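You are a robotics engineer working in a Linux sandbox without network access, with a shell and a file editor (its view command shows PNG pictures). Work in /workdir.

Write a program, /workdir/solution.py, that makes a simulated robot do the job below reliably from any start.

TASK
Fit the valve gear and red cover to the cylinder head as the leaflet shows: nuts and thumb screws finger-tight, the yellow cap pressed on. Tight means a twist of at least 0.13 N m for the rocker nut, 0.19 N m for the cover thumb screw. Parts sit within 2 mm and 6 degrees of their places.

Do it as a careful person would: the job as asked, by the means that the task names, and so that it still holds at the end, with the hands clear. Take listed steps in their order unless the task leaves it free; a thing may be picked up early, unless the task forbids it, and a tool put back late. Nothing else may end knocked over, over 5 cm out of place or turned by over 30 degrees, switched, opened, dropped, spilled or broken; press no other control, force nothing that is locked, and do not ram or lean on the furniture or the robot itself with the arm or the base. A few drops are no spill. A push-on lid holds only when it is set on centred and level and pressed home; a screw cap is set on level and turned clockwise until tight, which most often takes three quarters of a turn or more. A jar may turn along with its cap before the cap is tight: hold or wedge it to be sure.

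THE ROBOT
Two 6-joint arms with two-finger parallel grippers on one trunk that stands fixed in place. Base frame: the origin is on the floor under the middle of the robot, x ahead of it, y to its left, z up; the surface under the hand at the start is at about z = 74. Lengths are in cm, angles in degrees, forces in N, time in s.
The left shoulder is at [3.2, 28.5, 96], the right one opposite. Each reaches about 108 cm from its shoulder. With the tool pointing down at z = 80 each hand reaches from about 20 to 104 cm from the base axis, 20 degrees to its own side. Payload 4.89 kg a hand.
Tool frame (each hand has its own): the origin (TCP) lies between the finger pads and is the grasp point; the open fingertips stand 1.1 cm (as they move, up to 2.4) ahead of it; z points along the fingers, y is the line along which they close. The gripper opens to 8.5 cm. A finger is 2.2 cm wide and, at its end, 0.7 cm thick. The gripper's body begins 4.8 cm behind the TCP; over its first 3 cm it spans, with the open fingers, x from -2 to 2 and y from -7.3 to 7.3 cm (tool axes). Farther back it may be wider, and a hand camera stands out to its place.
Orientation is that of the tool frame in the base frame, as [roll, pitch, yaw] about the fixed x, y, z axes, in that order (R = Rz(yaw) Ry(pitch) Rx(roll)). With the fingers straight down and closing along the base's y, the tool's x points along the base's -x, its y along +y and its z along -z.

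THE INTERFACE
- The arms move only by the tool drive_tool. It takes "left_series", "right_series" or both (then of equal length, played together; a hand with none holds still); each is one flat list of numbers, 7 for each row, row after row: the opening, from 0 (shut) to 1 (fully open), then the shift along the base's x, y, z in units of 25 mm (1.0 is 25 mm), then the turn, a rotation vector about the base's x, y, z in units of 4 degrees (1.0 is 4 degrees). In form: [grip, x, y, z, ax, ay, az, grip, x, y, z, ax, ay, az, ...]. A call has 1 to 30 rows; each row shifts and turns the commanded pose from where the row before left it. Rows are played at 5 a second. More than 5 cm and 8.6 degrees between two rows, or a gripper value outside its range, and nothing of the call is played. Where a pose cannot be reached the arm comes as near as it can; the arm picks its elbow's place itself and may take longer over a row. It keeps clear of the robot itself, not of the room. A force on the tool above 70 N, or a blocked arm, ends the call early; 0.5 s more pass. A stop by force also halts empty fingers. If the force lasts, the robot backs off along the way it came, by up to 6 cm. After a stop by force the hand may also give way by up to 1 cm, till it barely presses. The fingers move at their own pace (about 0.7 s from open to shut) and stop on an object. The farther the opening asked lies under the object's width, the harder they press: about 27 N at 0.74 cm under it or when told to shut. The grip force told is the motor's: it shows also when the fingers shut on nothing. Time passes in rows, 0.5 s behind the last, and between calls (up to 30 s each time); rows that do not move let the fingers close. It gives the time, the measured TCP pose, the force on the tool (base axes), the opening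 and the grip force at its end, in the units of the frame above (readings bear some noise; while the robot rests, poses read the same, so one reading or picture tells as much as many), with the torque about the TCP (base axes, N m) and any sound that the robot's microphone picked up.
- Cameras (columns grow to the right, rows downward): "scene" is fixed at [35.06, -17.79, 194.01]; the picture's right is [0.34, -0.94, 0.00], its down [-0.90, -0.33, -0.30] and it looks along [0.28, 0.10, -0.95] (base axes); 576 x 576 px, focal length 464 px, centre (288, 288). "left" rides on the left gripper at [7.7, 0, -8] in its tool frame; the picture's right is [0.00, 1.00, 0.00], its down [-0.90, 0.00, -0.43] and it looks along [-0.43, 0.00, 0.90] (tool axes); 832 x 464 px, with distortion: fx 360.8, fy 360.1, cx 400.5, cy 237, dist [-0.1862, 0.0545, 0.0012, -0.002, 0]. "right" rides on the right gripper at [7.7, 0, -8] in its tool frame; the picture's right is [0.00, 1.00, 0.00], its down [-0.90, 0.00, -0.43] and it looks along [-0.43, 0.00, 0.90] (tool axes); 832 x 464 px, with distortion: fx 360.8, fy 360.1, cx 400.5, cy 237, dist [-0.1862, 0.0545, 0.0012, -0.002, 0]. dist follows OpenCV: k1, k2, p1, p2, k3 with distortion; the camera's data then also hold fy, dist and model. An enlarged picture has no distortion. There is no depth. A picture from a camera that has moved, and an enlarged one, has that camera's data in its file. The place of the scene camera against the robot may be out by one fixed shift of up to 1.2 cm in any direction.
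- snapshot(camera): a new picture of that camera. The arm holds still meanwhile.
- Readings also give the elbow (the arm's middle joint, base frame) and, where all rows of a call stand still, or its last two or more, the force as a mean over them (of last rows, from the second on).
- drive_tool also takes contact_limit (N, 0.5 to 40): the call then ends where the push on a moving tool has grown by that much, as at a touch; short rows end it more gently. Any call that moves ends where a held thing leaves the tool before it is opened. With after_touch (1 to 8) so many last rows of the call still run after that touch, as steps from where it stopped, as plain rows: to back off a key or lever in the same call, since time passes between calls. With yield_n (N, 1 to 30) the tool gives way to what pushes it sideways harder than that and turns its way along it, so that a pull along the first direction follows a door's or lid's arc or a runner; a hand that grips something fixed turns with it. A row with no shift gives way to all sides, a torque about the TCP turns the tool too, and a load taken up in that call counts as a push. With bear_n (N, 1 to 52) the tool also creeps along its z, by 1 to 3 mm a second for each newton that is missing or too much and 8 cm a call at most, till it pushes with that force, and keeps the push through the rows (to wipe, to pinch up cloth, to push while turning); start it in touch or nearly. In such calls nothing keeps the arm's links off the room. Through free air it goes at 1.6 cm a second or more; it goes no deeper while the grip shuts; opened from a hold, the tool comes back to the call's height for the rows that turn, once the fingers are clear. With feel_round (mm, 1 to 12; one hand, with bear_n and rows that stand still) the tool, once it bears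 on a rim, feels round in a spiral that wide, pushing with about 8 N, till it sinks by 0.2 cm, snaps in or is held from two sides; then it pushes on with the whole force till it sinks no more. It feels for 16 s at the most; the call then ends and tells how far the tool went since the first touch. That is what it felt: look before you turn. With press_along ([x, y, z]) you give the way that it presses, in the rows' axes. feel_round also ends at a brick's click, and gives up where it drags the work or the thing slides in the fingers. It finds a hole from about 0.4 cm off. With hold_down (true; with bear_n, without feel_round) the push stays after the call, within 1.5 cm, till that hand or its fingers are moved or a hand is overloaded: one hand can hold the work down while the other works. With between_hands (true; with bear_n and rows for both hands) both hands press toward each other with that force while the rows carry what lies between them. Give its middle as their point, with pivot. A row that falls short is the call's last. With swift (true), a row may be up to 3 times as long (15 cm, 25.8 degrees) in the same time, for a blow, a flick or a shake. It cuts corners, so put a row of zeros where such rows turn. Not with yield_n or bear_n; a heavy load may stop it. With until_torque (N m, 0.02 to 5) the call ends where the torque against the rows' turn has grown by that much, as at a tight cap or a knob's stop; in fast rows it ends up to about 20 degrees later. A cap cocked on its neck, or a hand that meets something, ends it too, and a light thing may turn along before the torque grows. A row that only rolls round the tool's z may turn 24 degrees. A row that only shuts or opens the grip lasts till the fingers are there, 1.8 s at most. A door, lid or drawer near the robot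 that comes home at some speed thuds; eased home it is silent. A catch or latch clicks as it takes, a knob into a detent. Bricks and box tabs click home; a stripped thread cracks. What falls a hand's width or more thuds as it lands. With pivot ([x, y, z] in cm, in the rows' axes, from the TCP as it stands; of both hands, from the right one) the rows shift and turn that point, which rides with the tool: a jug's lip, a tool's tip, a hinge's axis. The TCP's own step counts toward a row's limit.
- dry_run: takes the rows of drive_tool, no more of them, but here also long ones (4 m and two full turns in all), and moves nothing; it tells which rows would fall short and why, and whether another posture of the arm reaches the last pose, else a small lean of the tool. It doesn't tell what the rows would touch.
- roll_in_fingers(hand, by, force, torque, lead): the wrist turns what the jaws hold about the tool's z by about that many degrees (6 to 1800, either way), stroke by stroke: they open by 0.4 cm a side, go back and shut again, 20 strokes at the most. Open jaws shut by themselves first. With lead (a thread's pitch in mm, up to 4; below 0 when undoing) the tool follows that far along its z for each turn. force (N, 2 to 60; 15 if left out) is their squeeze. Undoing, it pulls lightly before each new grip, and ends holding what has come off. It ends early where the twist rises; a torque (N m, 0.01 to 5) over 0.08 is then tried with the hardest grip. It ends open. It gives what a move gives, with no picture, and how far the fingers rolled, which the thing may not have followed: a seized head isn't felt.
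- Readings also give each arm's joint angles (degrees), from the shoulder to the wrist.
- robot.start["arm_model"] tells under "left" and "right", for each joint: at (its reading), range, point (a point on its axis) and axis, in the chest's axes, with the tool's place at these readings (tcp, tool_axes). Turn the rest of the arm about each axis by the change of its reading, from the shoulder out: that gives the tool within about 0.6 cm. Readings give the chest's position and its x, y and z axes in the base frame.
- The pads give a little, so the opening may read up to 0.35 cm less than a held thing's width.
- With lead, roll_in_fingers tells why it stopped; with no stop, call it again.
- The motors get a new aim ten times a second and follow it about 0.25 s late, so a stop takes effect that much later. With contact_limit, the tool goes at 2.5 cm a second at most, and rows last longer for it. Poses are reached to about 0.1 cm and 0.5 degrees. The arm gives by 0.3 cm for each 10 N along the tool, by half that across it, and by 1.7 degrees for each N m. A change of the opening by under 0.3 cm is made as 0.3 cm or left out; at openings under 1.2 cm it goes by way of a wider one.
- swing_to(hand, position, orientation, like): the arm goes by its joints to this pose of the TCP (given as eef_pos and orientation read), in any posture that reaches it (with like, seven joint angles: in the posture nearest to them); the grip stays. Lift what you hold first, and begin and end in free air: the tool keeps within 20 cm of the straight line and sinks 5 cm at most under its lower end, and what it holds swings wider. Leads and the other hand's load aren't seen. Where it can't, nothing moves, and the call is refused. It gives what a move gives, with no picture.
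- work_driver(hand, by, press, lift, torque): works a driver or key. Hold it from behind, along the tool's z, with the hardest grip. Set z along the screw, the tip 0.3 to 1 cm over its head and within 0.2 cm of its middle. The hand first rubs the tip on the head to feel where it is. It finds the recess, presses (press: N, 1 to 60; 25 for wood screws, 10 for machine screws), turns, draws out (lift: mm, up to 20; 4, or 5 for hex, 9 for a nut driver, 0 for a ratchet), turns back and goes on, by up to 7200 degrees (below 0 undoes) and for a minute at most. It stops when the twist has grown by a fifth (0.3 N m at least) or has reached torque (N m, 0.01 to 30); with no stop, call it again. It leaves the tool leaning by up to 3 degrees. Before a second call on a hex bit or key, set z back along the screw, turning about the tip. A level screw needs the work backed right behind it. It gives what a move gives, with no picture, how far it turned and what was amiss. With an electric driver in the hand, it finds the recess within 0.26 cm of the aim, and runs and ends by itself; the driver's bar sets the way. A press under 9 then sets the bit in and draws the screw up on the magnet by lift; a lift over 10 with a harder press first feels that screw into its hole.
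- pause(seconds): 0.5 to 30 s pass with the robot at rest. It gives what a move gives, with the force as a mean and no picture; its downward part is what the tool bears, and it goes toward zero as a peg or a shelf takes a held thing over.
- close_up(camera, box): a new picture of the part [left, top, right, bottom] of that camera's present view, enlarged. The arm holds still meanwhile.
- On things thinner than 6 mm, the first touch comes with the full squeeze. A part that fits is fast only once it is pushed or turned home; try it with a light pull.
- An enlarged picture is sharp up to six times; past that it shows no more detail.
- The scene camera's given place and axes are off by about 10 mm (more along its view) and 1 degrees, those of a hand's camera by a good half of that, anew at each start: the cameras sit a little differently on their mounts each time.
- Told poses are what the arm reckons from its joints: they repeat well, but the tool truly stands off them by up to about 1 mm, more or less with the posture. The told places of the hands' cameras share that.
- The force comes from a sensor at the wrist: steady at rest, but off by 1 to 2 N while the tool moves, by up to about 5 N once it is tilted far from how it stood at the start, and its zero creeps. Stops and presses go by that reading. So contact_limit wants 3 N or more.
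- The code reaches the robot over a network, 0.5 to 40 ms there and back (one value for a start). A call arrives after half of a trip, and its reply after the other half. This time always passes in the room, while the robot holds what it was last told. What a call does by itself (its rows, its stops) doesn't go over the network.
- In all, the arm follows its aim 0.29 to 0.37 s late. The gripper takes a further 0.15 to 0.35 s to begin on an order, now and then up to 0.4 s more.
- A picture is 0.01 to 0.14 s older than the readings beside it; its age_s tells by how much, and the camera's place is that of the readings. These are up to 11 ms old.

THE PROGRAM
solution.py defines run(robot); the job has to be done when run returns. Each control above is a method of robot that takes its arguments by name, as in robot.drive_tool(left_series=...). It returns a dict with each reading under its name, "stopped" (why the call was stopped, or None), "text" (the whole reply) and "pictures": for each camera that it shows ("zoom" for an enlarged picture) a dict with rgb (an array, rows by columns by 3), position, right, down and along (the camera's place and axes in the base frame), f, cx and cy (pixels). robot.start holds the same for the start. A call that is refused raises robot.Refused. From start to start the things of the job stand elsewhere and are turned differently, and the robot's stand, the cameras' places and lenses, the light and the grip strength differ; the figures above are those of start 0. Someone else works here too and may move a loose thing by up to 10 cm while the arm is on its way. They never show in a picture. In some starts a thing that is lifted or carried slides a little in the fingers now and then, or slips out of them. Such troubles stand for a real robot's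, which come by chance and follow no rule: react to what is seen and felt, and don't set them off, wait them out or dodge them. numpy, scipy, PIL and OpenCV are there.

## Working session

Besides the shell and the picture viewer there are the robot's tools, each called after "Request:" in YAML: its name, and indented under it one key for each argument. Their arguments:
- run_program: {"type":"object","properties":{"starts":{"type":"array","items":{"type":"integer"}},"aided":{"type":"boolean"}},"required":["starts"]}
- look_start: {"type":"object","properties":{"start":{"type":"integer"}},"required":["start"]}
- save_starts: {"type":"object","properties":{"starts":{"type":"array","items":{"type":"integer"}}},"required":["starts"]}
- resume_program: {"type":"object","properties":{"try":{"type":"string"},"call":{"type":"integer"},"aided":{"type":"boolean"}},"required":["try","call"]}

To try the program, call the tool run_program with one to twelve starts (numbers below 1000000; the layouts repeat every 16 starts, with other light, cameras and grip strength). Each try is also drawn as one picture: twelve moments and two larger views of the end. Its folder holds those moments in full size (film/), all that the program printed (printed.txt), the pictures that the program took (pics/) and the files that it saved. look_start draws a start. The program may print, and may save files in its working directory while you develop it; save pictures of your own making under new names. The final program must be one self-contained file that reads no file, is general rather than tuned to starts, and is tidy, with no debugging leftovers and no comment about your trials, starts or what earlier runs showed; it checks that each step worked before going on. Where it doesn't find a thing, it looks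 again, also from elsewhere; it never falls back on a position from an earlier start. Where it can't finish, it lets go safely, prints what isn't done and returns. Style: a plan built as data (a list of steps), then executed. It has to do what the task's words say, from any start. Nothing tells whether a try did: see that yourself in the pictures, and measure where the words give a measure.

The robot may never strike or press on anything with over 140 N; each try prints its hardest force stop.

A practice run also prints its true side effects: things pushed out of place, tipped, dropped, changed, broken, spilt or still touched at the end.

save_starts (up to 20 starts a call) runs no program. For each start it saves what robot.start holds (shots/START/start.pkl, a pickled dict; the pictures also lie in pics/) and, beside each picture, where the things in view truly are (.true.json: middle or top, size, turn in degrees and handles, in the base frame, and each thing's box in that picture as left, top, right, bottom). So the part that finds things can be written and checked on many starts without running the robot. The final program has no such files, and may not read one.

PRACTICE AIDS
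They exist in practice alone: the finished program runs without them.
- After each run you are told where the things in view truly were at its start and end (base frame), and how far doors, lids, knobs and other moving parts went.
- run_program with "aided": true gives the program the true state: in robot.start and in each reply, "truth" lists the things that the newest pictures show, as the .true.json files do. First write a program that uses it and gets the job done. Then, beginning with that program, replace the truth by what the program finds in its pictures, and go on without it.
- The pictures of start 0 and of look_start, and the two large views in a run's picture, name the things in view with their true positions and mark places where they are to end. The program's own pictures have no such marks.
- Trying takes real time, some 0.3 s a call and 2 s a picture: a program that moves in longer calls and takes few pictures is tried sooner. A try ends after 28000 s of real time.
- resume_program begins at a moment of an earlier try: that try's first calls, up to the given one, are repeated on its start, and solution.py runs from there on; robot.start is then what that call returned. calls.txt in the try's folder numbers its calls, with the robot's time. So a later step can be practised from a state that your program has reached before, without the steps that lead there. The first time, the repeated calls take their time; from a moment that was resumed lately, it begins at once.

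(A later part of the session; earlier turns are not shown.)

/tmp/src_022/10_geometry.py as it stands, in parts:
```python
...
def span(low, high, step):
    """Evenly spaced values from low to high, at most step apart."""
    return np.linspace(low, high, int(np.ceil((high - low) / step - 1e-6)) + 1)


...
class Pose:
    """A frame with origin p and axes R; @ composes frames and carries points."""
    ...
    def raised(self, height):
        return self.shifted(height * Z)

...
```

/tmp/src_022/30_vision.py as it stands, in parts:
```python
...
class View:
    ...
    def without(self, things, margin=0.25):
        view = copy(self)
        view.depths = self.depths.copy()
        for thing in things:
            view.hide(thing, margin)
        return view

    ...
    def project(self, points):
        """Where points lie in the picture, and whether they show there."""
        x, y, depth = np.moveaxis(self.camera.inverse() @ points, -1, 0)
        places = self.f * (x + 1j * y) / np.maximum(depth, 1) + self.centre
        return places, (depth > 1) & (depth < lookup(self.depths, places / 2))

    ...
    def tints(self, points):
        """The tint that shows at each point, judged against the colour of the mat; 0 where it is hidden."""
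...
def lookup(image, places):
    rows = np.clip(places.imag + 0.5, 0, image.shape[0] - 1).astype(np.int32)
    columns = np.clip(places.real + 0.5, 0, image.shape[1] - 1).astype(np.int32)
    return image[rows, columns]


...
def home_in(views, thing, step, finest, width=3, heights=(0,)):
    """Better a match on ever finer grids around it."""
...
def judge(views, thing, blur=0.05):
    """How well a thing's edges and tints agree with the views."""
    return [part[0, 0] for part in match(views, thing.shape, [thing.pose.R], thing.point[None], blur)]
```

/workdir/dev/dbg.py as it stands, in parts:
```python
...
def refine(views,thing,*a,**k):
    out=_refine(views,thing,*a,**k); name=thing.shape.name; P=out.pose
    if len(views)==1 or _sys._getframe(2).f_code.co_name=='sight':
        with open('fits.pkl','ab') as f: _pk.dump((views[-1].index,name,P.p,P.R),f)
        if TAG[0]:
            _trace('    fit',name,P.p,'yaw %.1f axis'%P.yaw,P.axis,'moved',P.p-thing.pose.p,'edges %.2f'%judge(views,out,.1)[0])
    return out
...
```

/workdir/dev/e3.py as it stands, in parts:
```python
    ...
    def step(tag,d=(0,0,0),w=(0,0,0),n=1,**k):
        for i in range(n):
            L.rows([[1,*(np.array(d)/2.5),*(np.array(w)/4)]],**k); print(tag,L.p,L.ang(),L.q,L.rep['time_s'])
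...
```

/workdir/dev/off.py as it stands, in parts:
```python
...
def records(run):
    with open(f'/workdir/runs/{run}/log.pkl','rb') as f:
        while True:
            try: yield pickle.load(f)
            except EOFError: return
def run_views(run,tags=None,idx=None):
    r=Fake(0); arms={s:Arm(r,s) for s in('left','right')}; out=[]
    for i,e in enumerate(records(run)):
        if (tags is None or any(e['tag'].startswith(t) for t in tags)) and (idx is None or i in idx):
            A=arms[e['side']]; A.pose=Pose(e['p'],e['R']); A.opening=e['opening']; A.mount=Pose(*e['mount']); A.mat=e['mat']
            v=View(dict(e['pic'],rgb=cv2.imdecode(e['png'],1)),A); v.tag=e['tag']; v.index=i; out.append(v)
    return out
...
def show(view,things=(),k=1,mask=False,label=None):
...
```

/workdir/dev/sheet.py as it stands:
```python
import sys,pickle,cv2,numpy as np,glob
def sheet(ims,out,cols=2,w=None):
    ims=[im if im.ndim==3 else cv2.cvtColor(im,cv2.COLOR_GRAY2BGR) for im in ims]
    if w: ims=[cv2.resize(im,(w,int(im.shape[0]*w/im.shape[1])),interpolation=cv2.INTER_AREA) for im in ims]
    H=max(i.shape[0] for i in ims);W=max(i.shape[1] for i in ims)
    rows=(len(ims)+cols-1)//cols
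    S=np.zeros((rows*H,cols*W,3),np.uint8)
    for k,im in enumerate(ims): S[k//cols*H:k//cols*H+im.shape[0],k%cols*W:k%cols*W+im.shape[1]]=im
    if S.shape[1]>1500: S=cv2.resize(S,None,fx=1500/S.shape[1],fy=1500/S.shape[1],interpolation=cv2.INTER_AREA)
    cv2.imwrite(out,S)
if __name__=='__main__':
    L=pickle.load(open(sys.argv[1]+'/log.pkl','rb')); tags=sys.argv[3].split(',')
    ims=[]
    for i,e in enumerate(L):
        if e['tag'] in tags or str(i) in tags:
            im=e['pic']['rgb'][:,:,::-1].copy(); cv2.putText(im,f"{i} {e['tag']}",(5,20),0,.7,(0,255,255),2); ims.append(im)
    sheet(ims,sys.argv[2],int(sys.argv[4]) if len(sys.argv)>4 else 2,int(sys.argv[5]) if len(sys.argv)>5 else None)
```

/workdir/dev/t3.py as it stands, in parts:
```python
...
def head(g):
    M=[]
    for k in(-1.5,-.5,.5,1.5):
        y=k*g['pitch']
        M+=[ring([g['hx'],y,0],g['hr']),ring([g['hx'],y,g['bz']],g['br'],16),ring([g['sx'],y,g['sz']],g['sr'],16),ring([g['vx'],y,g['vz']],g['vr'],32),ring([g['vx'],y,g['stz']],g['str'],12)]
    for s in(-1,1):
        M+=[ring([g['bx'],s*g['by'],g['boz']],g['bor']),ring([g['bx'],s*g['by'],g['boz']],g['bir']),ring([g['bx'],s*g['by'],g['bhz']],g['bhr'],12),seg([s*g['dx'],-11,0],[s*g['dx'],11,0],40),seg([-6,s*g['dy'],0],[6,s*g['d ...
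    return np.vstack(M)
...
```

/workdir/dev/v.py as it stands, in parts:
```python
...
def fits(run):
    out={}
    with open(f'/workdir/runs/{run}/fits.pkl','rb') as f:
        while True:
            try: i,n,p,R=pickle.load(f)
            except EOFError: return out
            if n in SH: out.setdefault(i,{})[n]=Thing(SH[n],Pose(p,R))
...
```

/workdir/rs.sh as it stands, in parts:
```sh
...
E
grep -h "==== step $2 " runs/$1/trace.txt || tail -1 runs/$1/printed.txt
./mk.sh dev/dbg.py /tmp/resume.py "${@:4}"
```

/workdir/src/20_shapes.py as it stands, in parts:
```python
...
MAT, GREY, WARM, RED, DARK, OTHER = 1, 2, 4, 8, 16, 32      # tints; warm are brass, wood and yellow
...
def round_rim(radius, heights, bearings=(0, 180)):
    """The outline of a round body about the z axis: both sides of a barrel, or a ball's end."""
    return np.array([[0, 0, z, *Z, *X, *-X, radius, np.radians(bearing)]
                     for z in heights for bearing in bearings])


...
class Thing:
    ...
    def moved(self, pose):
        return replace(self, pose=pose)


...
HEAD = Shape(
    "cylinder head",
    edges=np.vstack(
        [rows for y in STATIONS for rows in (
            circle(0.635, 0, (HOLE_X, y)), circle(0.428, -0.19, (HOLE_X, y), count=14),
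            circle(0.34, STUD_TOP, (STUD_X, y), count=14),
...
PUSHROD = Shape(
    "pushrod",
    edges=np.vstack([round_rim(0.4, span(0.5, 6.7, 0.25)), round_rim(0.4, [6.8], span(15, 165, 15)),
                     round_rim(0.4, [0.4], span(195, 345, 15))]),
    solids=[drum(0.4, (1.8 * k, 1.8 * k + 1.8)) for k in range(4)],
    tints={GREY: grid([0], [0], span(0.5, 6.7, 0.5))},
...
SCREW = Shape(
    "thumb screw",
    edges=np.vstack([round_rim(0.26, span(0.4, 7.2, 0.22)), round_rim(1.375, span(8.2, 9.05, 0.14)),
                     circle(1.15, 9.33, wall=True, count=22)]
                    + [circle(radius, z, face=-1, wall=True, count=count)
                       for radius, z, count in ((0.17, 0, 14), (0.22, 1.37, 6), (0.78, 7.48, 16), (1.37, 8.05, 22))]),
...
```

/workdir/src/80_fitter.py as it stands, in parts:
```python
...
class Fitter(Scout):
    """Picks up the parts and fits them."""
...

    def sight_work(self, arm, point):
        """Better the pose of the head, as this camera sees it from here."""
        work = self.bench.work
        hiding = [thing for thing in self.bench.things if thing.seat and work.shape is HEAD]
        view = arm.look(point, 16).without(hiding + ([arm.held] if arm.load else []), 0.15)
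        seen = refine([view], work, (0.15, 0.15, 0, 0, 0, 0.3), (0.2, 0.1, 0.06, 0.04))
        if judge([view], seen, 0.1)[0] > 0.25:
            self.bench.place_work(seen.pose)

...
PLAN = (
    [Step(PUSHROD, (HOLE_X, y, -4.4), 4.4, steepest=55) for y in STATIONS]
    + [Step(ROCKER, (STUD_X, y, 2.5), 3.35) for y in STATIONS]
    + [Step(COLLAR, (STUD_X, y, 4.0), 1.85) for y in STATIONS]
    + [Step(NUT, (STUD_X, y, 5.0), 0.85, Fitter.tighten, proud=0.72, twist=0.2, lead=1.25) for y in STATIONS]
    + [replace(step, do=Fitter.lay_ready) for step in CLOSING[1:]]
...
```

```bash
cd /workdir/dev; export OMP_NUM_THREADS=1 OPENBLAS_NUM_THREADS=1; cat > q.py <<'E'
from v import *
ims=[]
for run,idx in (('022_start32',(144,145)),('022_start42',(143,144))):
    F=fits(run)
    for v in run_views(run,idx=idx):
        for t in F.get(v.index,{}).values():
            if t.shape is SCREW:
                print(run,v.index,v.tag,t.pose.p,t.pose.axis,judge([v],t,.1),[(k,v.tints(t.pose@p)) for k,p in SCREW.tints.items()])
        ims.append(show(v,F.get(v.index,{}).values()))
sheet(ims,'/workdir/view/a.png',2)
E
python q.py
```

```text
022_start32 144 16:sight [83.28  9.9  74.26] [-0.05  0.99  0.14] [np.float64(0.7208158237727609), np.float64(0.625)] [(16, array([18,  2, 18, 18,  2, 18,  2, 18], dtype=uint8)), (1, array([1, 1, 1, 1, 1, 1, 1, 1, 1, 1, 1, 1, 1, 1], dtype=uint8))]
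022_start32 145 16:sight [83.39  9.92 74.26] [-0.06  0.99  0.14] [np.float64(0.652119628384582), np.float64(0.25)] [(16, array([ 2,  2,  2, 18,  2,  2, 18,  2], dtype=uint8)), (1, array([1, 1, 1, 1, 1, 1, 1, 1, 1, 1, 1, 1, 1, 1], dtype=uint8))]
022_start42 144 16:sight [63.06 -2.13 74.32] [0.17 0.98 0.13] [np.float64(0.5377226124639096), np.float64(0.25)] [(16, array([ 2,  2, 18, 18,  2,  2,  2,  2], dtype=uint8)), (1, array([1, 1, 1, 1, 1, 1, 1, 1, 1, 1, 1, 1, 1, 1], dtype=uint8))]
```

View /workdir/view/a.png

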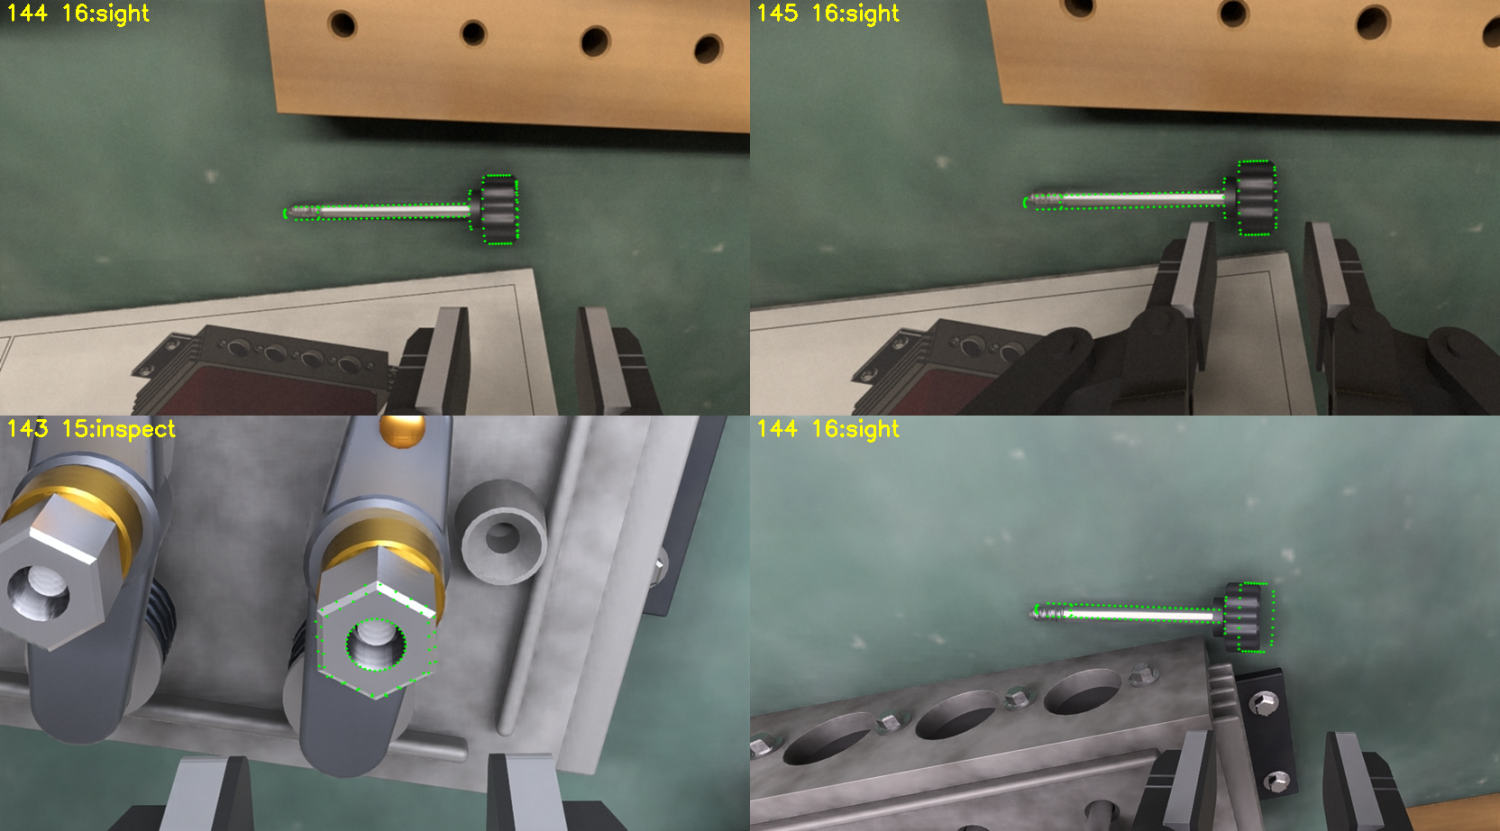

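```bash
cd /workdir/dev; export OMP_NUM_THREADS=1 OPENBLAS_NUM_THREADS=1; cat > q.py <<'E'
from v import *
for d in sorted(glob.glob('/workdir/runs/02[02]_*')):
    run=os.path.basename(d)
    if not os.path.exists(d+'/fits.pkl'): continue
    F=fits(run); idx=[i for i in F if 'thumb screw' in F[i]]
    for v in run_views(run,idx=idx):
        if not v.tag.endswith(':sight'): continue
        t=F[v.index]['thumb screw']
        g=cv2.GaussianBlur(v.rgb[...,1],(0,0),max(1,v.f/800)); pl,sh=v.project(t.pose@SCREW.tints[DARK])
        k=2*int(v.f/300)+1
        e=cv2.erode(g,np.ones((k,k)))
        print(run[:3],run[-2:],v.index,'f%4d'%v.f,'med',int(np.median(g)),np.sort(lookup(g,pl)[sh]/np.median(g)).round(1),k,np.sort(lookup(e,pl)[sh]/np.median(g)).round(1)[-3:])
E
python q.py
```

```text
020 t1 46 f 554 med 130 [0.3 0.3 0.4 0.5 0.5 0.5 0.5 0.5] 3 [0.5 0.5 0.5]
020 t1 47 f 425 med 122 [0.2 0.2 0.2 0.2 0.2 0.2 0.3 0.4] 3 [0.2 0.3 0.3]
020 t1 48 f 359 med 122 [0.5 0.5 0.6 0.6 0.7 0.7 0.8 0.9] 3 [0.6 0.6 0.9]
020 t1 58 f 557 med 129 [0.4 0.4 0.4 0.4 0.4 0.6 0.6 0.6] 3 [0.4 0.5 0.5]
020 t1 59 f 437 med 134 [0.3 0.3 0.5 0.5 0.6 0.7 0.8 0.8] 3 [0.6 0.7 0.7]
020 t1 60 f 370 med 142 [0.3 0.3 0.4 0.4 0.4 0.5 0.5 0.6] 3 [0.5 0.5 0.5]
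020 11 37 f 369 med 102 [0.3 0.3 0.4 0.4 0.4 0.5 0.6 1. ] 3 [0.4 0.5 0.9]
020 11 38 f 304 med 77 [0.3 0.3 0.4 0.4 0.4 0.4 0.5 0.7] 3 [0.4 0.4 0.7]
020 11 39 f 304 med 72 [0.3 0.3 0.3 0.5 0.5 0.6 0.7 0.8] 3 [0.5 0.7 0.7]
020 11 54 f 544 med 117 [0.3 0.4 0.4 0.4 0.4 0.5 0.6 0.6] 3 [0.4 0.5 0.5]
020 11 55 f 413 med 120 [0.4 0.5 0.6 0.6 0.9 0.9 0.9 0.9] 3 [0.7 0.8 0.8]
020 11 56 f 343 med 130 [0.4 0.5 0.6 0.8 0.8 1.  1.  1.1] 3 [0.8 0.9 1. ]
020 11 62 f 578 med 145 [0.3 0.3 0.5 0.5 0.5 0.5 0.5 0.6] 3 [0.5 0.5 0.6]
020 11 63 f 459 med 149 [0.3 0.3 0.3 0.3 0.3 0.3 0.7 0.7] 3 [0.3 0.6 0.6]
020 11 64 f 387 med 153 [0.3 0.3 0.4 0.4 0.7 0.7 0.7 0.8] 3 [0.6 0.7 0.7]
020 13 39 f 560 med 79 [0.4 0.4 0.6 0.7 0.9 1.  1.  1.2] 3 [0.9 0.9 1. ]
020 13 40 f 449 med 69 [0.4 0.4 0.4 0.4 0.4 0.9 1.4 1.5] 3 [0.8 1.1 1.3]
020 13 41 f 384 med 77 [0.3 0.3 0.4 0.4 0.4 0.9 0.9 1. ] 3 [0.5 0.6 0.8]
020 13 44 f 527 med 112 [0.3 0.3 0.4 0.4 0.4 0.4 0.5 0.5] 3 [0.4 0.5 0.5]
020 13 45 f 420 med 81 [0.4 0.5 0.5 0.5 0.5 0.9 1.  1.6] 3 [0.8 0.9 1.3]
020 13 46 f 368 med 61 [0.5 0.6 0.6 0.6 0.6 0.9 1.2 2.3] 3 [0.7 1.1 2. ]
020 13 56 f 620 med 123 [0.3 0.3 0.4 0.5 0.5 0.5 0.5 0.5] 5 [0.4 0.4 0.5]
020 13 57 f 490 med 119 [0.1 0.1 0.1 0.1 0.1 0.1 0.2 0.2] 3 [0.1 0.1 0.2]
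020 13 58 f 413 med 123 [0.4 0.5 0.6 0.6 0.6 0.7 0.7 0.8] 3 [0.6 0.7 0.7]
020 13 64 f 616 med 123 [0.2 0.2 0.2 0.2 0.3 0.3 0.3 0.3] 5 [0.3 0.3 0.3]
020 13 65 f 486 med 130 [0.2 0.2 0.3 0.3 0.6 0.6 0.6 0.6] 3 [0.5 0.6 0.6]
020 13 66 f 408 med 127 [0.4 0.5 0.5 0.5 0.6 0.7 0.7 0.8] 3 [0.6 0.7 0.7]
020 t2 39 f 519 med 114 [0.4 0.5 0.5 0.5 0.6 0.7 0.8 0.9] 3 [0.7 0.7 0.8]
020 t2 40 f 408 med 83 [0.1 0.1 0.1 0.1 0.2 0.2 0.2 0.4] 3 [0.2 0.2 0.4]
020 t2 41 f 348 med 88 [0.  0.  0.1 0.1 0.1 0.1 0.2 0.2] 3 [0.1 0.2 0.2]
020 t2 51 f 622 med 131 [0.2 0.2 0.3 0.3 0.4 0.4 0.6 0.6] 5 [0.4 0.4 0.4]
020 t2 52 f 496 med 122 [0.2 0.2 0.2 0.2 0.3 0.3 0.3 0.4] 3 [0.3 0.3 0.3]
020 t2 53 f 418 med 134 [0.3 0.3 0.4 0.4 0.5 0.7 0.8 0.9] 3 [0.6 0.7 0.8]
020 t2 59 f 627 med 130 [0.4 0.4 0.4 0.5 0.6 0.7 0.7 0.7] 5 [0.5 0.6 0.6]
020 t2 60 f 501 med 138 [0.3 0.3 0.4 0.4 0.5 0.5 0.5 0.6] 3 [0.5 0.5 0.5]
020 t2 61 f 422 med 134 [0.3 0.4 0.4 0.4 0.5 0.5 0.6 0.6] 3 [0.5 0.5 0.5]
020 t6 39 f 452 med 131 [0.3 0.3 0.3 0.3 0.4 0.4 0.5 0.6] 3 [0.3 0.4 0.5]
020 t6 40 f 359 med 108 [0.2 0.2 0.3 0.3 0.4 0.4 0.5 0.5] 3 [0.4 0.4 0.4]
020 t6 41 f 315 med 113 [0.2 0.2 0.2 0.2 0.2 0.2 0.4 0.4] 3 [0.2 0.3 0.4]
020 t6 44 f 477 med 136 [0.4 0.4 0.4 0.5 0.6 0.6 0.6 0.7] 3 [0.5 0.6 0.6]
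020 t6 45 f 375 med 124 [0.3 0.4 0.4 0.5 0.6 0.6 0.6 0.8] 3 [0.6 0.6 0.7]
020 t6 46 f 322 med 112 [0.3 0.3 0.4 0.4 0.5 0.6 0.9 1.1] 3 [0.5 0.8 0.9]
020 t6 49 f 479 med 132 [0.4 0.5 0.6 0.6 0.8 0.9 0.9 1. ] 3 [0.8 0.8 0.9]
020 t6 50 f 373 med 124 [0.3 0.3 0.4 0.4 0.5 0.6 0.7 0.8] 3 [0.4 0.7 0.7]
020 t6 51 f 320 med 123 [0.3 0.3 0.3 0.4 0.4 0.6 0.8 0.9] 3 [0.4 0.6 0.8]
020 t6 54 f 480 med 144 [0.4 0.4 0.5 0.5 0.6 0.6 0.7 0.7] 3 [0.5 0.6 0.6]
020 t6 55 f 371 med 119 [0.3 0.4 0.4 0.5 0.6 0.6 0.7 0.8] 3 [0.6 0.6 0.7]
020 t6 56 f 322 med 109 [0.3 0.3 0.4 0.4 0.4 0.6 0.8 1. ] 3 [0.5 0.8 0.9]
020 t6 59 f 482 med 140 [0.4 0.4 0.5 0.5 0.6 0.6 0.7 0.8] 3 [0.6 0.6 0.6]
020 t6 60 f 375 med 118 [0.3 0.4 0.4 0.5 0.6 0.6 0.6 0.8] 3 [0.6 0.6 0.7]
020 t6 61 f 322 med 115 [0.3 0.3 0.4 0.5 0.5 0.6 0.7 0.8] 3 [0.5 0.7 0.8]
020 t6 64 f 477 med 140 [0.4 0.4 0.5 0.5 0.6 0.6 0.7 0.8] 3 [0.6 0.6 0.7]
020 t6 65 f 371 med 127 [0.3 0.4 0.4 0.5 0.6 0.6 0.7 0.8] 3 [0.6 0.6 0.7]
020 t6 66 f 320 med 112 [0.3 0.3 0.4 0.4 0.5 0.6 0.9 1.1] 3 [0.5 0.7 0.9]
020 t6 69 f 478 med 134 [0.4 0.4 0.5 0.5 0.6 0.6 0.7 0.7] 3 [0.6 0.6 0.6]
020 t6 70 f 372 med 126 [0.3 0.4 0.4 0.5 0.6 0.6 0.7 0.8] 3 [0.6 0.6 0.7]
020 t6 71 f 323 med 114 [0.3 0.3 0.4 0.4 0.6 0.6 0.9 1.1] 3 [0.5 0.8 1. ]
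020 t6 74 f 481 med 127 [0.4 0.4 0.5 0.5 0.6 0.6 0.7 0.8] 3 [0.6 0.6 0.6]
020 t6 75 f 374 med 120 [0.3 0.4 0.4 0.5 0.6 0.6 0.6 0.8] 3 [0.6 0.6 0.7]
020 t6 76 f 320 med 112 [0.3 0.3 0.4 0.4 0.5 0.6 0.9 1.1] 3 [0.5 0.8 0.9]
020 t6 79 f 478 med 131 [0.4 0.4 0.5 0.5 0.6 0.6 0.7 0.8] 3 [0.6 0.6 0.6]
020 t6 80 f 371 med 121 [0.3 0.4 0.4 0.5 0.6 0.6 0.7 0.7] 3 [0.6 0.6 0.7]
020 t6 81 f 322 med 116 [0.3 0.3 0.4 0.4 0.5 0.5 0.9 1. ] 3 [0.5 0.8 0.9]
020 t6 84 f 481 med 134 [0.4 0.4 0.5 0.5 0.6 0.6 0.7 0.8] 3 [0.6 0.6 0.6]
020 t6 85 f 374 med 120 [0.3 0.4 0.4 0.5 0.6 0.6 0.6 0.8] 3 [0.6 0.6 0.6]
020 t6 86 f 322 med 116 [0.3 0.3 0.4 0.4 0.5 0.5 0.6 0.7] 3 [0.4 0.6 0.7]
020 t8 39 f 556 med 153 [0.4 0.4 0.4 0.4 0.4 0.4 0.5 0.8] 3 [0.4 0.4 0.7]
020 t8 40 f 455 med 142 [0.2 0.2 0.2 0.2 0.2 0.4 0.4 0.4] 3 [0.3 0.4 0.4]
020 t8 41 f 394 med 131 [0.2 0.2 0.2 0.3 0.3 0.4 0.4 0.6] 3 [0.3 0.4 0.5]
020 t8 58 f 488 med 129 [0.4 0.4 0.4 0.5 0.5 0.5 0.5 0.7] 3 [0.4 0.5 0.7]
020 t8 59 f 425 med 107 [0.5 0.5 0.5 0.5 0.6 0.6 0.7 0.8] 3 [0.5 0.6 0.8]
020 t8 60 f 389 med 100 [0.2 0.3 0.3 0.4 0.4 0.4 0.4 0.5] 3 [0.4 0.4 0.4]
020 t8 70 f 567 med 149 [0.4 0.4 0.5 0.5 0.6 0.6 0.7 0.7] 3 [0.6 0.6 0.6]
020 t8 71 f 445 med 139 [0.3 0.3 0.4 0.4 0.4 0.5 0.6 0.7] 3 [0.5 0.5 0.6]
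020 t8 72 f 375 med 137 [0.3 0.3 0.4 0.4 0.5 0.5 0.6 0.6] 3 [0.5 0.5 0.5]
020 t8 78 f 562 med 162 [0.3 0.3 0.4 0.4 0.6 0.7 0.8 0.9] 3 [0.5 0.7 0.8]
020 t8 79 f 441 med 150 [0.2 0.2 0.3 0.3 0.5 0.5 0.5 0.7] 3 [0.4 0.5 0.6]
020 t8 80 f 370 med 142 [0.3 0.3 0.3 0.4 0.6 0.6 0.7 0.8] 3 [0.5 0.6 0.8]
022 32 144 f 590 med 106 [0.5 0.5 0.5 0.5 0.5 1.1 1.1 1.1] 3 [1.  1.  1.1]
022 32 145 f 489 med 97 [0.6 0.6 0.8 0.9 1.  1.1 1.2 1.2] 3 [1.1 1.1 1.1]
022 32 162 f 566 med 122 [0.2 0.3 0.3 0.4 0.5 0.6 0.6 0.8] 3 [0.5 0.6 0.7]
022 32 163 f 450 med 101 [0.1 0.1 0.2 0.2 0.3 0.4 0.4 0.4] 3 [0.3 0.3 0.4]
022 32 164 f 387 med 97 [0.1 0.1 0.1 0.1 0.1 0.1 0.1 0.1] 3 [0.1 0.1 0.1]
022 32 166 f 593 med 104 [0.5 0.5 0.5 0.5 0.5 1.1 1.1 1.1] 3 [1.  1.  1.1]
022 32 167 f 490 med 98 [0.6 0.7 0.7 0.9 1.1 1.1 1.2 1.2] 3 [1.  1.1 1.1]
022 32 168 f 436 med 94 [0.4 0.5 0.6 0.7 0.9 1.  1.1 1.1] 3 [0.9 1.  1. ]
022 32 176 f 655 med 123 [0.2 0.2 0.2 0.3 0.3 0.4 0.4 0.5] 5 [0.3 0.3 0.4]
022 32 177 f 532 med 112 [0.2 0.2 0.2 0.3 0.3 0.3 0.7 0.8] 3 [0.3 0.6 0.7]
022 32 178 f 458 med 114 [0.2 0.2 0.3 0.3 0.5 0.5 0.5 0.6] 3 [0.4 0.5 0.5]
022 32 183 f 652 med 121 [0.4 0.4 0.4 0.4 0.6 0.7 0.7 0.8] 5 [0.5 0.6 0.6]
022 32 184 f 536 med 117 [0.3 0.4 0.4 0.4 0.5 0.6 0.6 0.6] 3 [0.5 0.5 0.5]
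022 32 185 f 455 med 112 [0.3 0.3 0.4 0.4 0.5 0.5 0.6 0.7] 3 [0.5 0.5 0.6]
022 41 143 f 592 med 118 [0.  0.  0.1 0.3 0.6 0.6 0.8 0.8] 3 [0.6 0.7 0.7]
022 41 144 f 470 med 109 [0.  0.1 0.1 0.4 0.6 0.6 0.7 0.8] 3 [0.6 0.6 0.7]
022 41 145 f 413 med 94 [0.  0.  0.2 0.4 0.4 0.6 0.6 0.9] 3 [0.6 0.6 0.7]
022 41 147 f 445 med 122 [0.3 0.4 0.5 0.5 0.5 0.5 0.7 0.9] 3 [0.5 0.6 0.8]
022 41 148 f 348 med 129 [0.3 0.3 0.3 0.3 0.4 0.5 0.5 0.8] 3 [0.4 0.4 0.7]
022 41 149 f 304 med 128 [0.2 0.2 0.2 0.3 0.3 0.3 0.4 0.5] 3 [0.3 0.3 0.5]
022 41 157 f 631 med 87 [0.3 0.3 0.3 0.4 0.4 0.4 0.5 0.7] 5 [0.4 0.4 0.5]
022 41 158 f 503 med 102 [0.1 0.2 0.2 0.3 0.3 0.4 0.5 0.5] 3 [0.4 0.4 0.4]
022 41 159 f 425 med 111 [0.2 0.2 0.2 0.2 0.3 0.3 0.3 0.4] 3 [0.3 0.3 0.3]
022 41 164 f 617 med 165 [0.4 0.4 0.4 0.5 0.6 0.6 0.7 0.8] 5 [0.5 0.6 0.6]
022 41 165 f 487 med 158 [0.4 0.4 0.4 0.4 0.5 0.5 0.6 0.7] 3 [0.5 0.5 0.6]
022 41 166 f 409 med 157 [0.4 0.4 0.4 0.4 0.6 0.6 0.7 0.7] 3 [0.6 0.6 0.6]
022 42 81 f 622 med 121 [0.3 0.3 0.3 0.3 0.5 0.7 0.8 1.2] 5 [0.4 0.5 1.1]
022 42 82 f 513 med 68 [0.4 0.4 0.5 0.5 0.5 0.5 0.5 0.8] 3 [0.5 0.5 0.5]
022 42 83 f 458 med 58 [0.4 0.4 0.4 0.4 0.4 0.4 0.4 0.4] 3 [0.4 0.4 0.4]
022 42 144 f 560 med 124 [0.5 0.6 0.7 0.7 0.8 0.8 0.8 0.8] 3 [0.6 0.7 0.7]
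022 42 161 f 565 med 115 [0.2 0.3 0.4 0.4 0.4 0.5 0.6 0.6] 3 [0.4 0.6 0.6]
022 42 162 f 484 med 130 [0.3 0.3 0.4 0.4 0.4 0.6 0.6 0.7] 3 [0.5 0.6 0.6]
022 42 163 f 426 med 135 [0.3 0.4 0.5 0.5 0.5 0.8 0.9 1. ] 3 [0.7 0.8 0.9]
022 42 171 f 638 med 124 [0.3 0.3 0.3 0.3 0.4 0.5 0.5 0.6] 5 [0.4 0.4 0.4]
022 42 172 f 513 med 142 [0.4 0.6 0.6 0.6 0.7 0.8 0.8 0.8] 3 [0.7 0.7 0.8]
022 42 173 f 435 med 129 [0.3 0.6 0.6 0.7 0.7 0.7 0.8 0.9] 3 [0.7 0.7 0.8]
022 42 186 f 627 med 111 [0.2 0.2 0.3 0.3 0.3 0.3 0.4 0.4] 5 [0.3 0.3 0.3]
022 42 187 f 506 med 126 [0.4 0.4 0.5 0.5 0.5 0.5 0.6 0.9] 3 [0.5 0.6 0.8]
022 42 188 f 432 med 145 [0.3 0.3 0.3 0.3 0.5 0.5 0.6 0.6] 3 [0.4 0.5 0.5]
022 42 195 f 633 med 135 [0.2 0.3 0.3 0.3 0.3 0.3 0.3 0.3] 5 [0.3 0.3 0.3]
022 42 196 f 515 med 132 [0.2 0.2 0.2 0.3 0.4 0.4 0.5 0.5] 3 [0.4 0.4 0.4]
022 42 197 f 439 med 138 [0.4 0.5 0.5 0.6 0.8 0.9 0.9 1. ] 3 [0.8 0.8 0.9]
```

```bash
cd /workdir/runs; ls | tr '\n' ' '; echo; grep -o "the [a-z ]* slipped out[a-z ]*" */printed.txt | sed 's/printed.txt//' ; for d in 022*; do echo $d; grep -c "" $d/calls.txt; tail -1 $d/calls.txt | cut -c1-150; grep -a "inspect" $d/printed.txt | sed 's/.*inspect//' | tr '\n' ';' ; echo; done
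```

```text
002_start0 003_start2 004_start2 006_start2 007_start2 008_start18 008_start2 009_start2 010_start2 011_start2 014_start10 014_start3 015_start0 015_start1 015_start11 015_start12 015_start13 015_start2 015_start4 015_start5 015_start6 015_start7 015_start8 015_start9 016_start14 016_start15 017_start2 018_start2 019_start1 019_start14 019_start4 020_start1 020_start11 020_start13 020_start2 020_start6 020_start8 021_start32 021_start35 021_start37 021_start38 021_start40 021_start41 021_start42 021_start43 021_start44 021_start45 021_start46 021_start47 022_start32 022_start41 022_start42 
019_start1/:the cover slipped out of the right hand
019_start14/:the thumb screw slipped out of the left hand
019_start4/:the thumb screw slipped out of the left hand
020_start1/:the thumb screw slipped out of the left hand
022_start42/:the thumb screw slipped out of the right hand
022_start32
762
762 2315.5 s drive_tool
 ushrod [-0.   -0.03] 0.0 [0.16 1.  ]; ushrod [0.07 0.04] 0.0 [0.26 1.  ]; ushrod [ 0.01 -0.01] 0.0 [0.17 1.  ]; ushrod [ 0.   -0.03] 0.0 [0.2 1. ]; rocker [-0.02 -0.03] -0.7 [0.45 1.  ]; rocker [0.05 0.02] -0.3 [0.41 1.  ]; rocker [ 0.08 -0.02] 0.6 [0.72 1.  ]; rocker [ 0.04 -0.01] -0.3 [0.41 1.  ]; collar [ 0.01 -0.01] -0.0 [0.71 0.83]; collar [ 0.04 -0.01] -0.0 [0.72 0.92]; collar [ 0.01 -0.01] -0.0 [0.72 0.83]; collar [-0.01  0.04] 0.0 [0.72 0.83]; nut [ 0.02 -0.01] -18.1 [0.55 1.  ]; nut [0.03 0.01] -17.0 [0.55 1.  ]; nut [0.01 0.04] -16.8 [0.51 1.  ]; nut [0.03 0.04] -17.4 [0.46 1.  ]; cover [ 0.04 -0.04] 0.0 [0.85 1.  ];  screw [0.02 0.01] 0.0 [0.09 0.  ];  screw [0.09 0.01] -0.0 [0.16 0.  ]; cap [0.01 0.02] -0.0 [0.88 1.  ];
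022_start41
701
701 2209.0 s drive_tool
 ushrod [0.02 0.01] 0.0 [0.15 1.  ]; ushrod [ 0.04 -0.03] 0.0 [0.26 1.  ]; ushrod [0.14 0.04] 0.0 [0.17 1.  ]; ushrod [ 0.05 -0.04] 0.0 [0.22 1.  ]; rocker [0.06 0.08] 0.5 [0.46 1.  ]; rocker [-0.02 -0.02] 0.6 [0.43 1.  ]; rocker [-0.03  0.03] 0.7 [0.7 1. ]; rocker [-0.05 -0.01] 1.1 [0.71 1.  ]; collar [-0.03 -0.  ] 0.0 [0.66 0.83]; collar [0.01 0.02] 0.0 [0.67 0.83]; collar [0.03 0.07] 0.0 [0.69 0.83]; collar [0.08 0.01] -0.0 [0.71 0.83]; nut [0.03 0.02] -17.4 [0.56 1.  ]; nut [ 0. -0.] -17.4 [0.54 1.  ]; nut [0.02 0.01] -17.9 [0.55 1.  ]; nut [0.   0.02] -17.1 [0.41 1.  ]; cover [ 0.04 -0.  ] 0.0 [0.85 1.  ];  screw [0.11 0.03] 0.0 [0.19 0.  ];  screw [0.01 0.01] 0.0 [0.08 0.  ]; cap [ 0.01 -0.  ] -0.0 [0.89 1.  ];
022_start42
840
840 2487.7 s drive_tool
 ushrod [-0.02 -0.07] 0.0 [0.16 1.  ]; ushrod [-0.3   0.01] 0.0 [0.2 1. ]; ushrod [-0.3   0.05] 0.0 [0.14 1.  ]; ushrod [-0.06 -0.05] 0.0 [0.2 1. ]; rocker [ 0.09 -0.  ] 0.8 [0.41 1.  ]; rocker [ 0.02 -0.09] -0.2 [0.45 1.  ]; rocker [-0.    0.03] 0.3 [0.72 1.  ]; rocker [-0.02 -0.  ] 0.6 [0.49 1.  ]; collar [0.05 0.  ] -0.0 [0.69 0.83]; collar [-0.04  0.02] 0.0 [0.67 0.83]; collar [ 0.02 -0.01] -0.0 [0.71 0.92]; collar [ 0.11 -0.03] 0.0 [0.71 0.92]; nut [ 0.   -0.01] -17.6 [0.54 1.  ]; nut [ 0.05 -0.  ] -17.6 [0.54 1.  ]; nut [-0.    0.03] -17.2 [0.5 1. ]; nut [0.01 0.01] -17.7 [0.49 1.  ]; cover [0.01 0.01] -0.1 [0.89 0.92];  screw [-0. -0.] 0.0 [0.22 0.  ];  screw [ 0.08 -0.02] -0.0 [0.12 0.  ]; cap [0.01 0.06] -0.0 [0.87 1.  ];
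```

```bash
cd /workdir/dev; export OMP_NUM_THREADS=1 OPENBLAS_NUM_THREADS=1; cat > q.py <<'E'
from v import *
ROD_TOP=replace(PUSHROD,edges=np.vstack([round_rim(0.4, span(4.6,6.7,0.15)),round_rim(0.4,[6.8],span(7,173,10))]))
for d in sorted(glob.glob('/workdir/runs/022_*')):
    run=os.path.basename(d); F=fits(run); out={}
    tags={i:e['tag'] for i,e in enumerate(records(run))}
    for v in run_views(run,idx=[i for i in tags if tags[i].endswith('inspect')]):
        k=int(v.tag.split(':')[0]); step=PLAN[k]
        j=max(i for i in F if i<v.index and tags[i].endswith('sight_work')); head=Thing(HEAD,list(F[j].values())[0].pose)
        others=[head]+[Thing(s.shape,head.pose@Pose(s.seat)) for s in PLAN[:k] if s.do is Fitter.fit]
        t=Thing(step.shape,head.pose@Pose(step.seat)); vv=v.without(others,0)
        def sc(t):
            s=refine([vv],home_in([vv],t,.1,.06,2),(.1,.1,0,0,0,5),(.15,.08))
            return '%.2f@%.2f'%(judge([vv],s,.1)[0],np.linalg.norm(s.pose.p-t.pose.p))
        out.setdefault(step.shape.name,[]).append(sc(t)+' ('+sc(t.moved(t.pose.raised(.7)))+')')
    print(run)
    for n,o in out.items(): print('  ',n,*o)
E
python q.py; python v.py 022_start42 $(python - <<'E'
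from off import *
t=[i for i,e in enumerate(records('022_start42')) if e['tag'].endswith('inspect')]
print(*[t[k] for k in (0,1,2,4,8,17)])
E
) crop
```

```text
022_start32
   pushrod 0.34@0.29 (0.25@0.20) 0.49@0.28 (0.49@0.20) 0.35@0.29 (0.32@0.20) 0.38@0.30 (0.37@0.20)
   rocker 0.58@0.04 (0.42@0.27) 0.55@0.07 (0.49@0.20) 0.84@0.09 (0.62@0.26) 0.55@0.05 (0.46@0.21)
   collar 0.81@0.01 (0.77@0.26) 0.80@0.04 (0.78@0.29) 0.77@0.02 (0.76@0.32) 0.79@0.04 (0.74@0.32)
   nut 0.55@0.02 (0.56@0.31) 0.55@0.03 (0.53@0.30) 0.51@0.04 (0.53@0.30) 0.46@0.05 (0.45@0.31)
   cover 0.85@0.06 (0.63@0.09)
   thumb screw 0.49@0.03 (0.47@0.24) 0.58@0.09 (0.57@0.23)
   cap 0.00@0.02 (0.77@0.22)
022_start41
   pushrod 0.42@0.28 (0.25@0.20) 0.46@0.29 (0.45@0.20) 0.36@0.26 (0.37@0.20) 0.54@0.05 (0.39@0.20)
   rocker 0.58@0.11 (0.52@0.22) 0.55@0.04 (0.47@0.27) 0.82@0.04 (0.69@0.30) 0.82@0.05 (0.71@0.27)
   collar 0.73@0.03 (0.67@0.32) 0.75@0.03 (0.72@0.34) 0.79@0.08 (0.73@0.28) 0.82@0.06 (0.76@0.26)
   nut 0.56@0.04 (0.58@0.30) 0.54@0.00 (0.55@0.32) 0.55@0.03 (0.54@0.32) 0.41@0.02 (0.37@0.31)
   cover 0.86@0.06 (0.60@0.14)
   thumb screw 0.57@0.11 (0.56@0.19) 0.46@0.02 (0.42@0.24)
   cap 0.00@0.04 (0.79@0.22)
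022_start42
   pushrod 0.49@0.22 (0.25@0.31) 0.58@0.29 (0.42@0.19) 0.49@0.30 (0.36@0.21) 0.53@0.21 (0.34@0.21)
   rocker 0.54@0.11 (0.49@0.19) 0.56@0.09 (0.42@0.24) 0.82@0.03 (0.72@0.30) 0.62@0.02 (0.48@0.24)
   collar 0.79@0.04 (0.74@0.26) 0.76@0.05 (0.68@0.27) 0.80@0.01 (0.79@0.28) 0.79@0.07 (0.77@0.28)
   nut 0.54@0.01 (0.29@0.10) 0.54@0.05 (0.54@0.32) 0.50@0.03 (0.38@0.25) 0.49@0.01 (0.48@0.35)
   cover 0.89@0.01 (0.69@0.13)
   thumb screw 0.55@0.01 (0.54@0.32) 0.54@0.03 (0.52@0.20)
   cap 0.00@0.07 (0.73@0.22)
```

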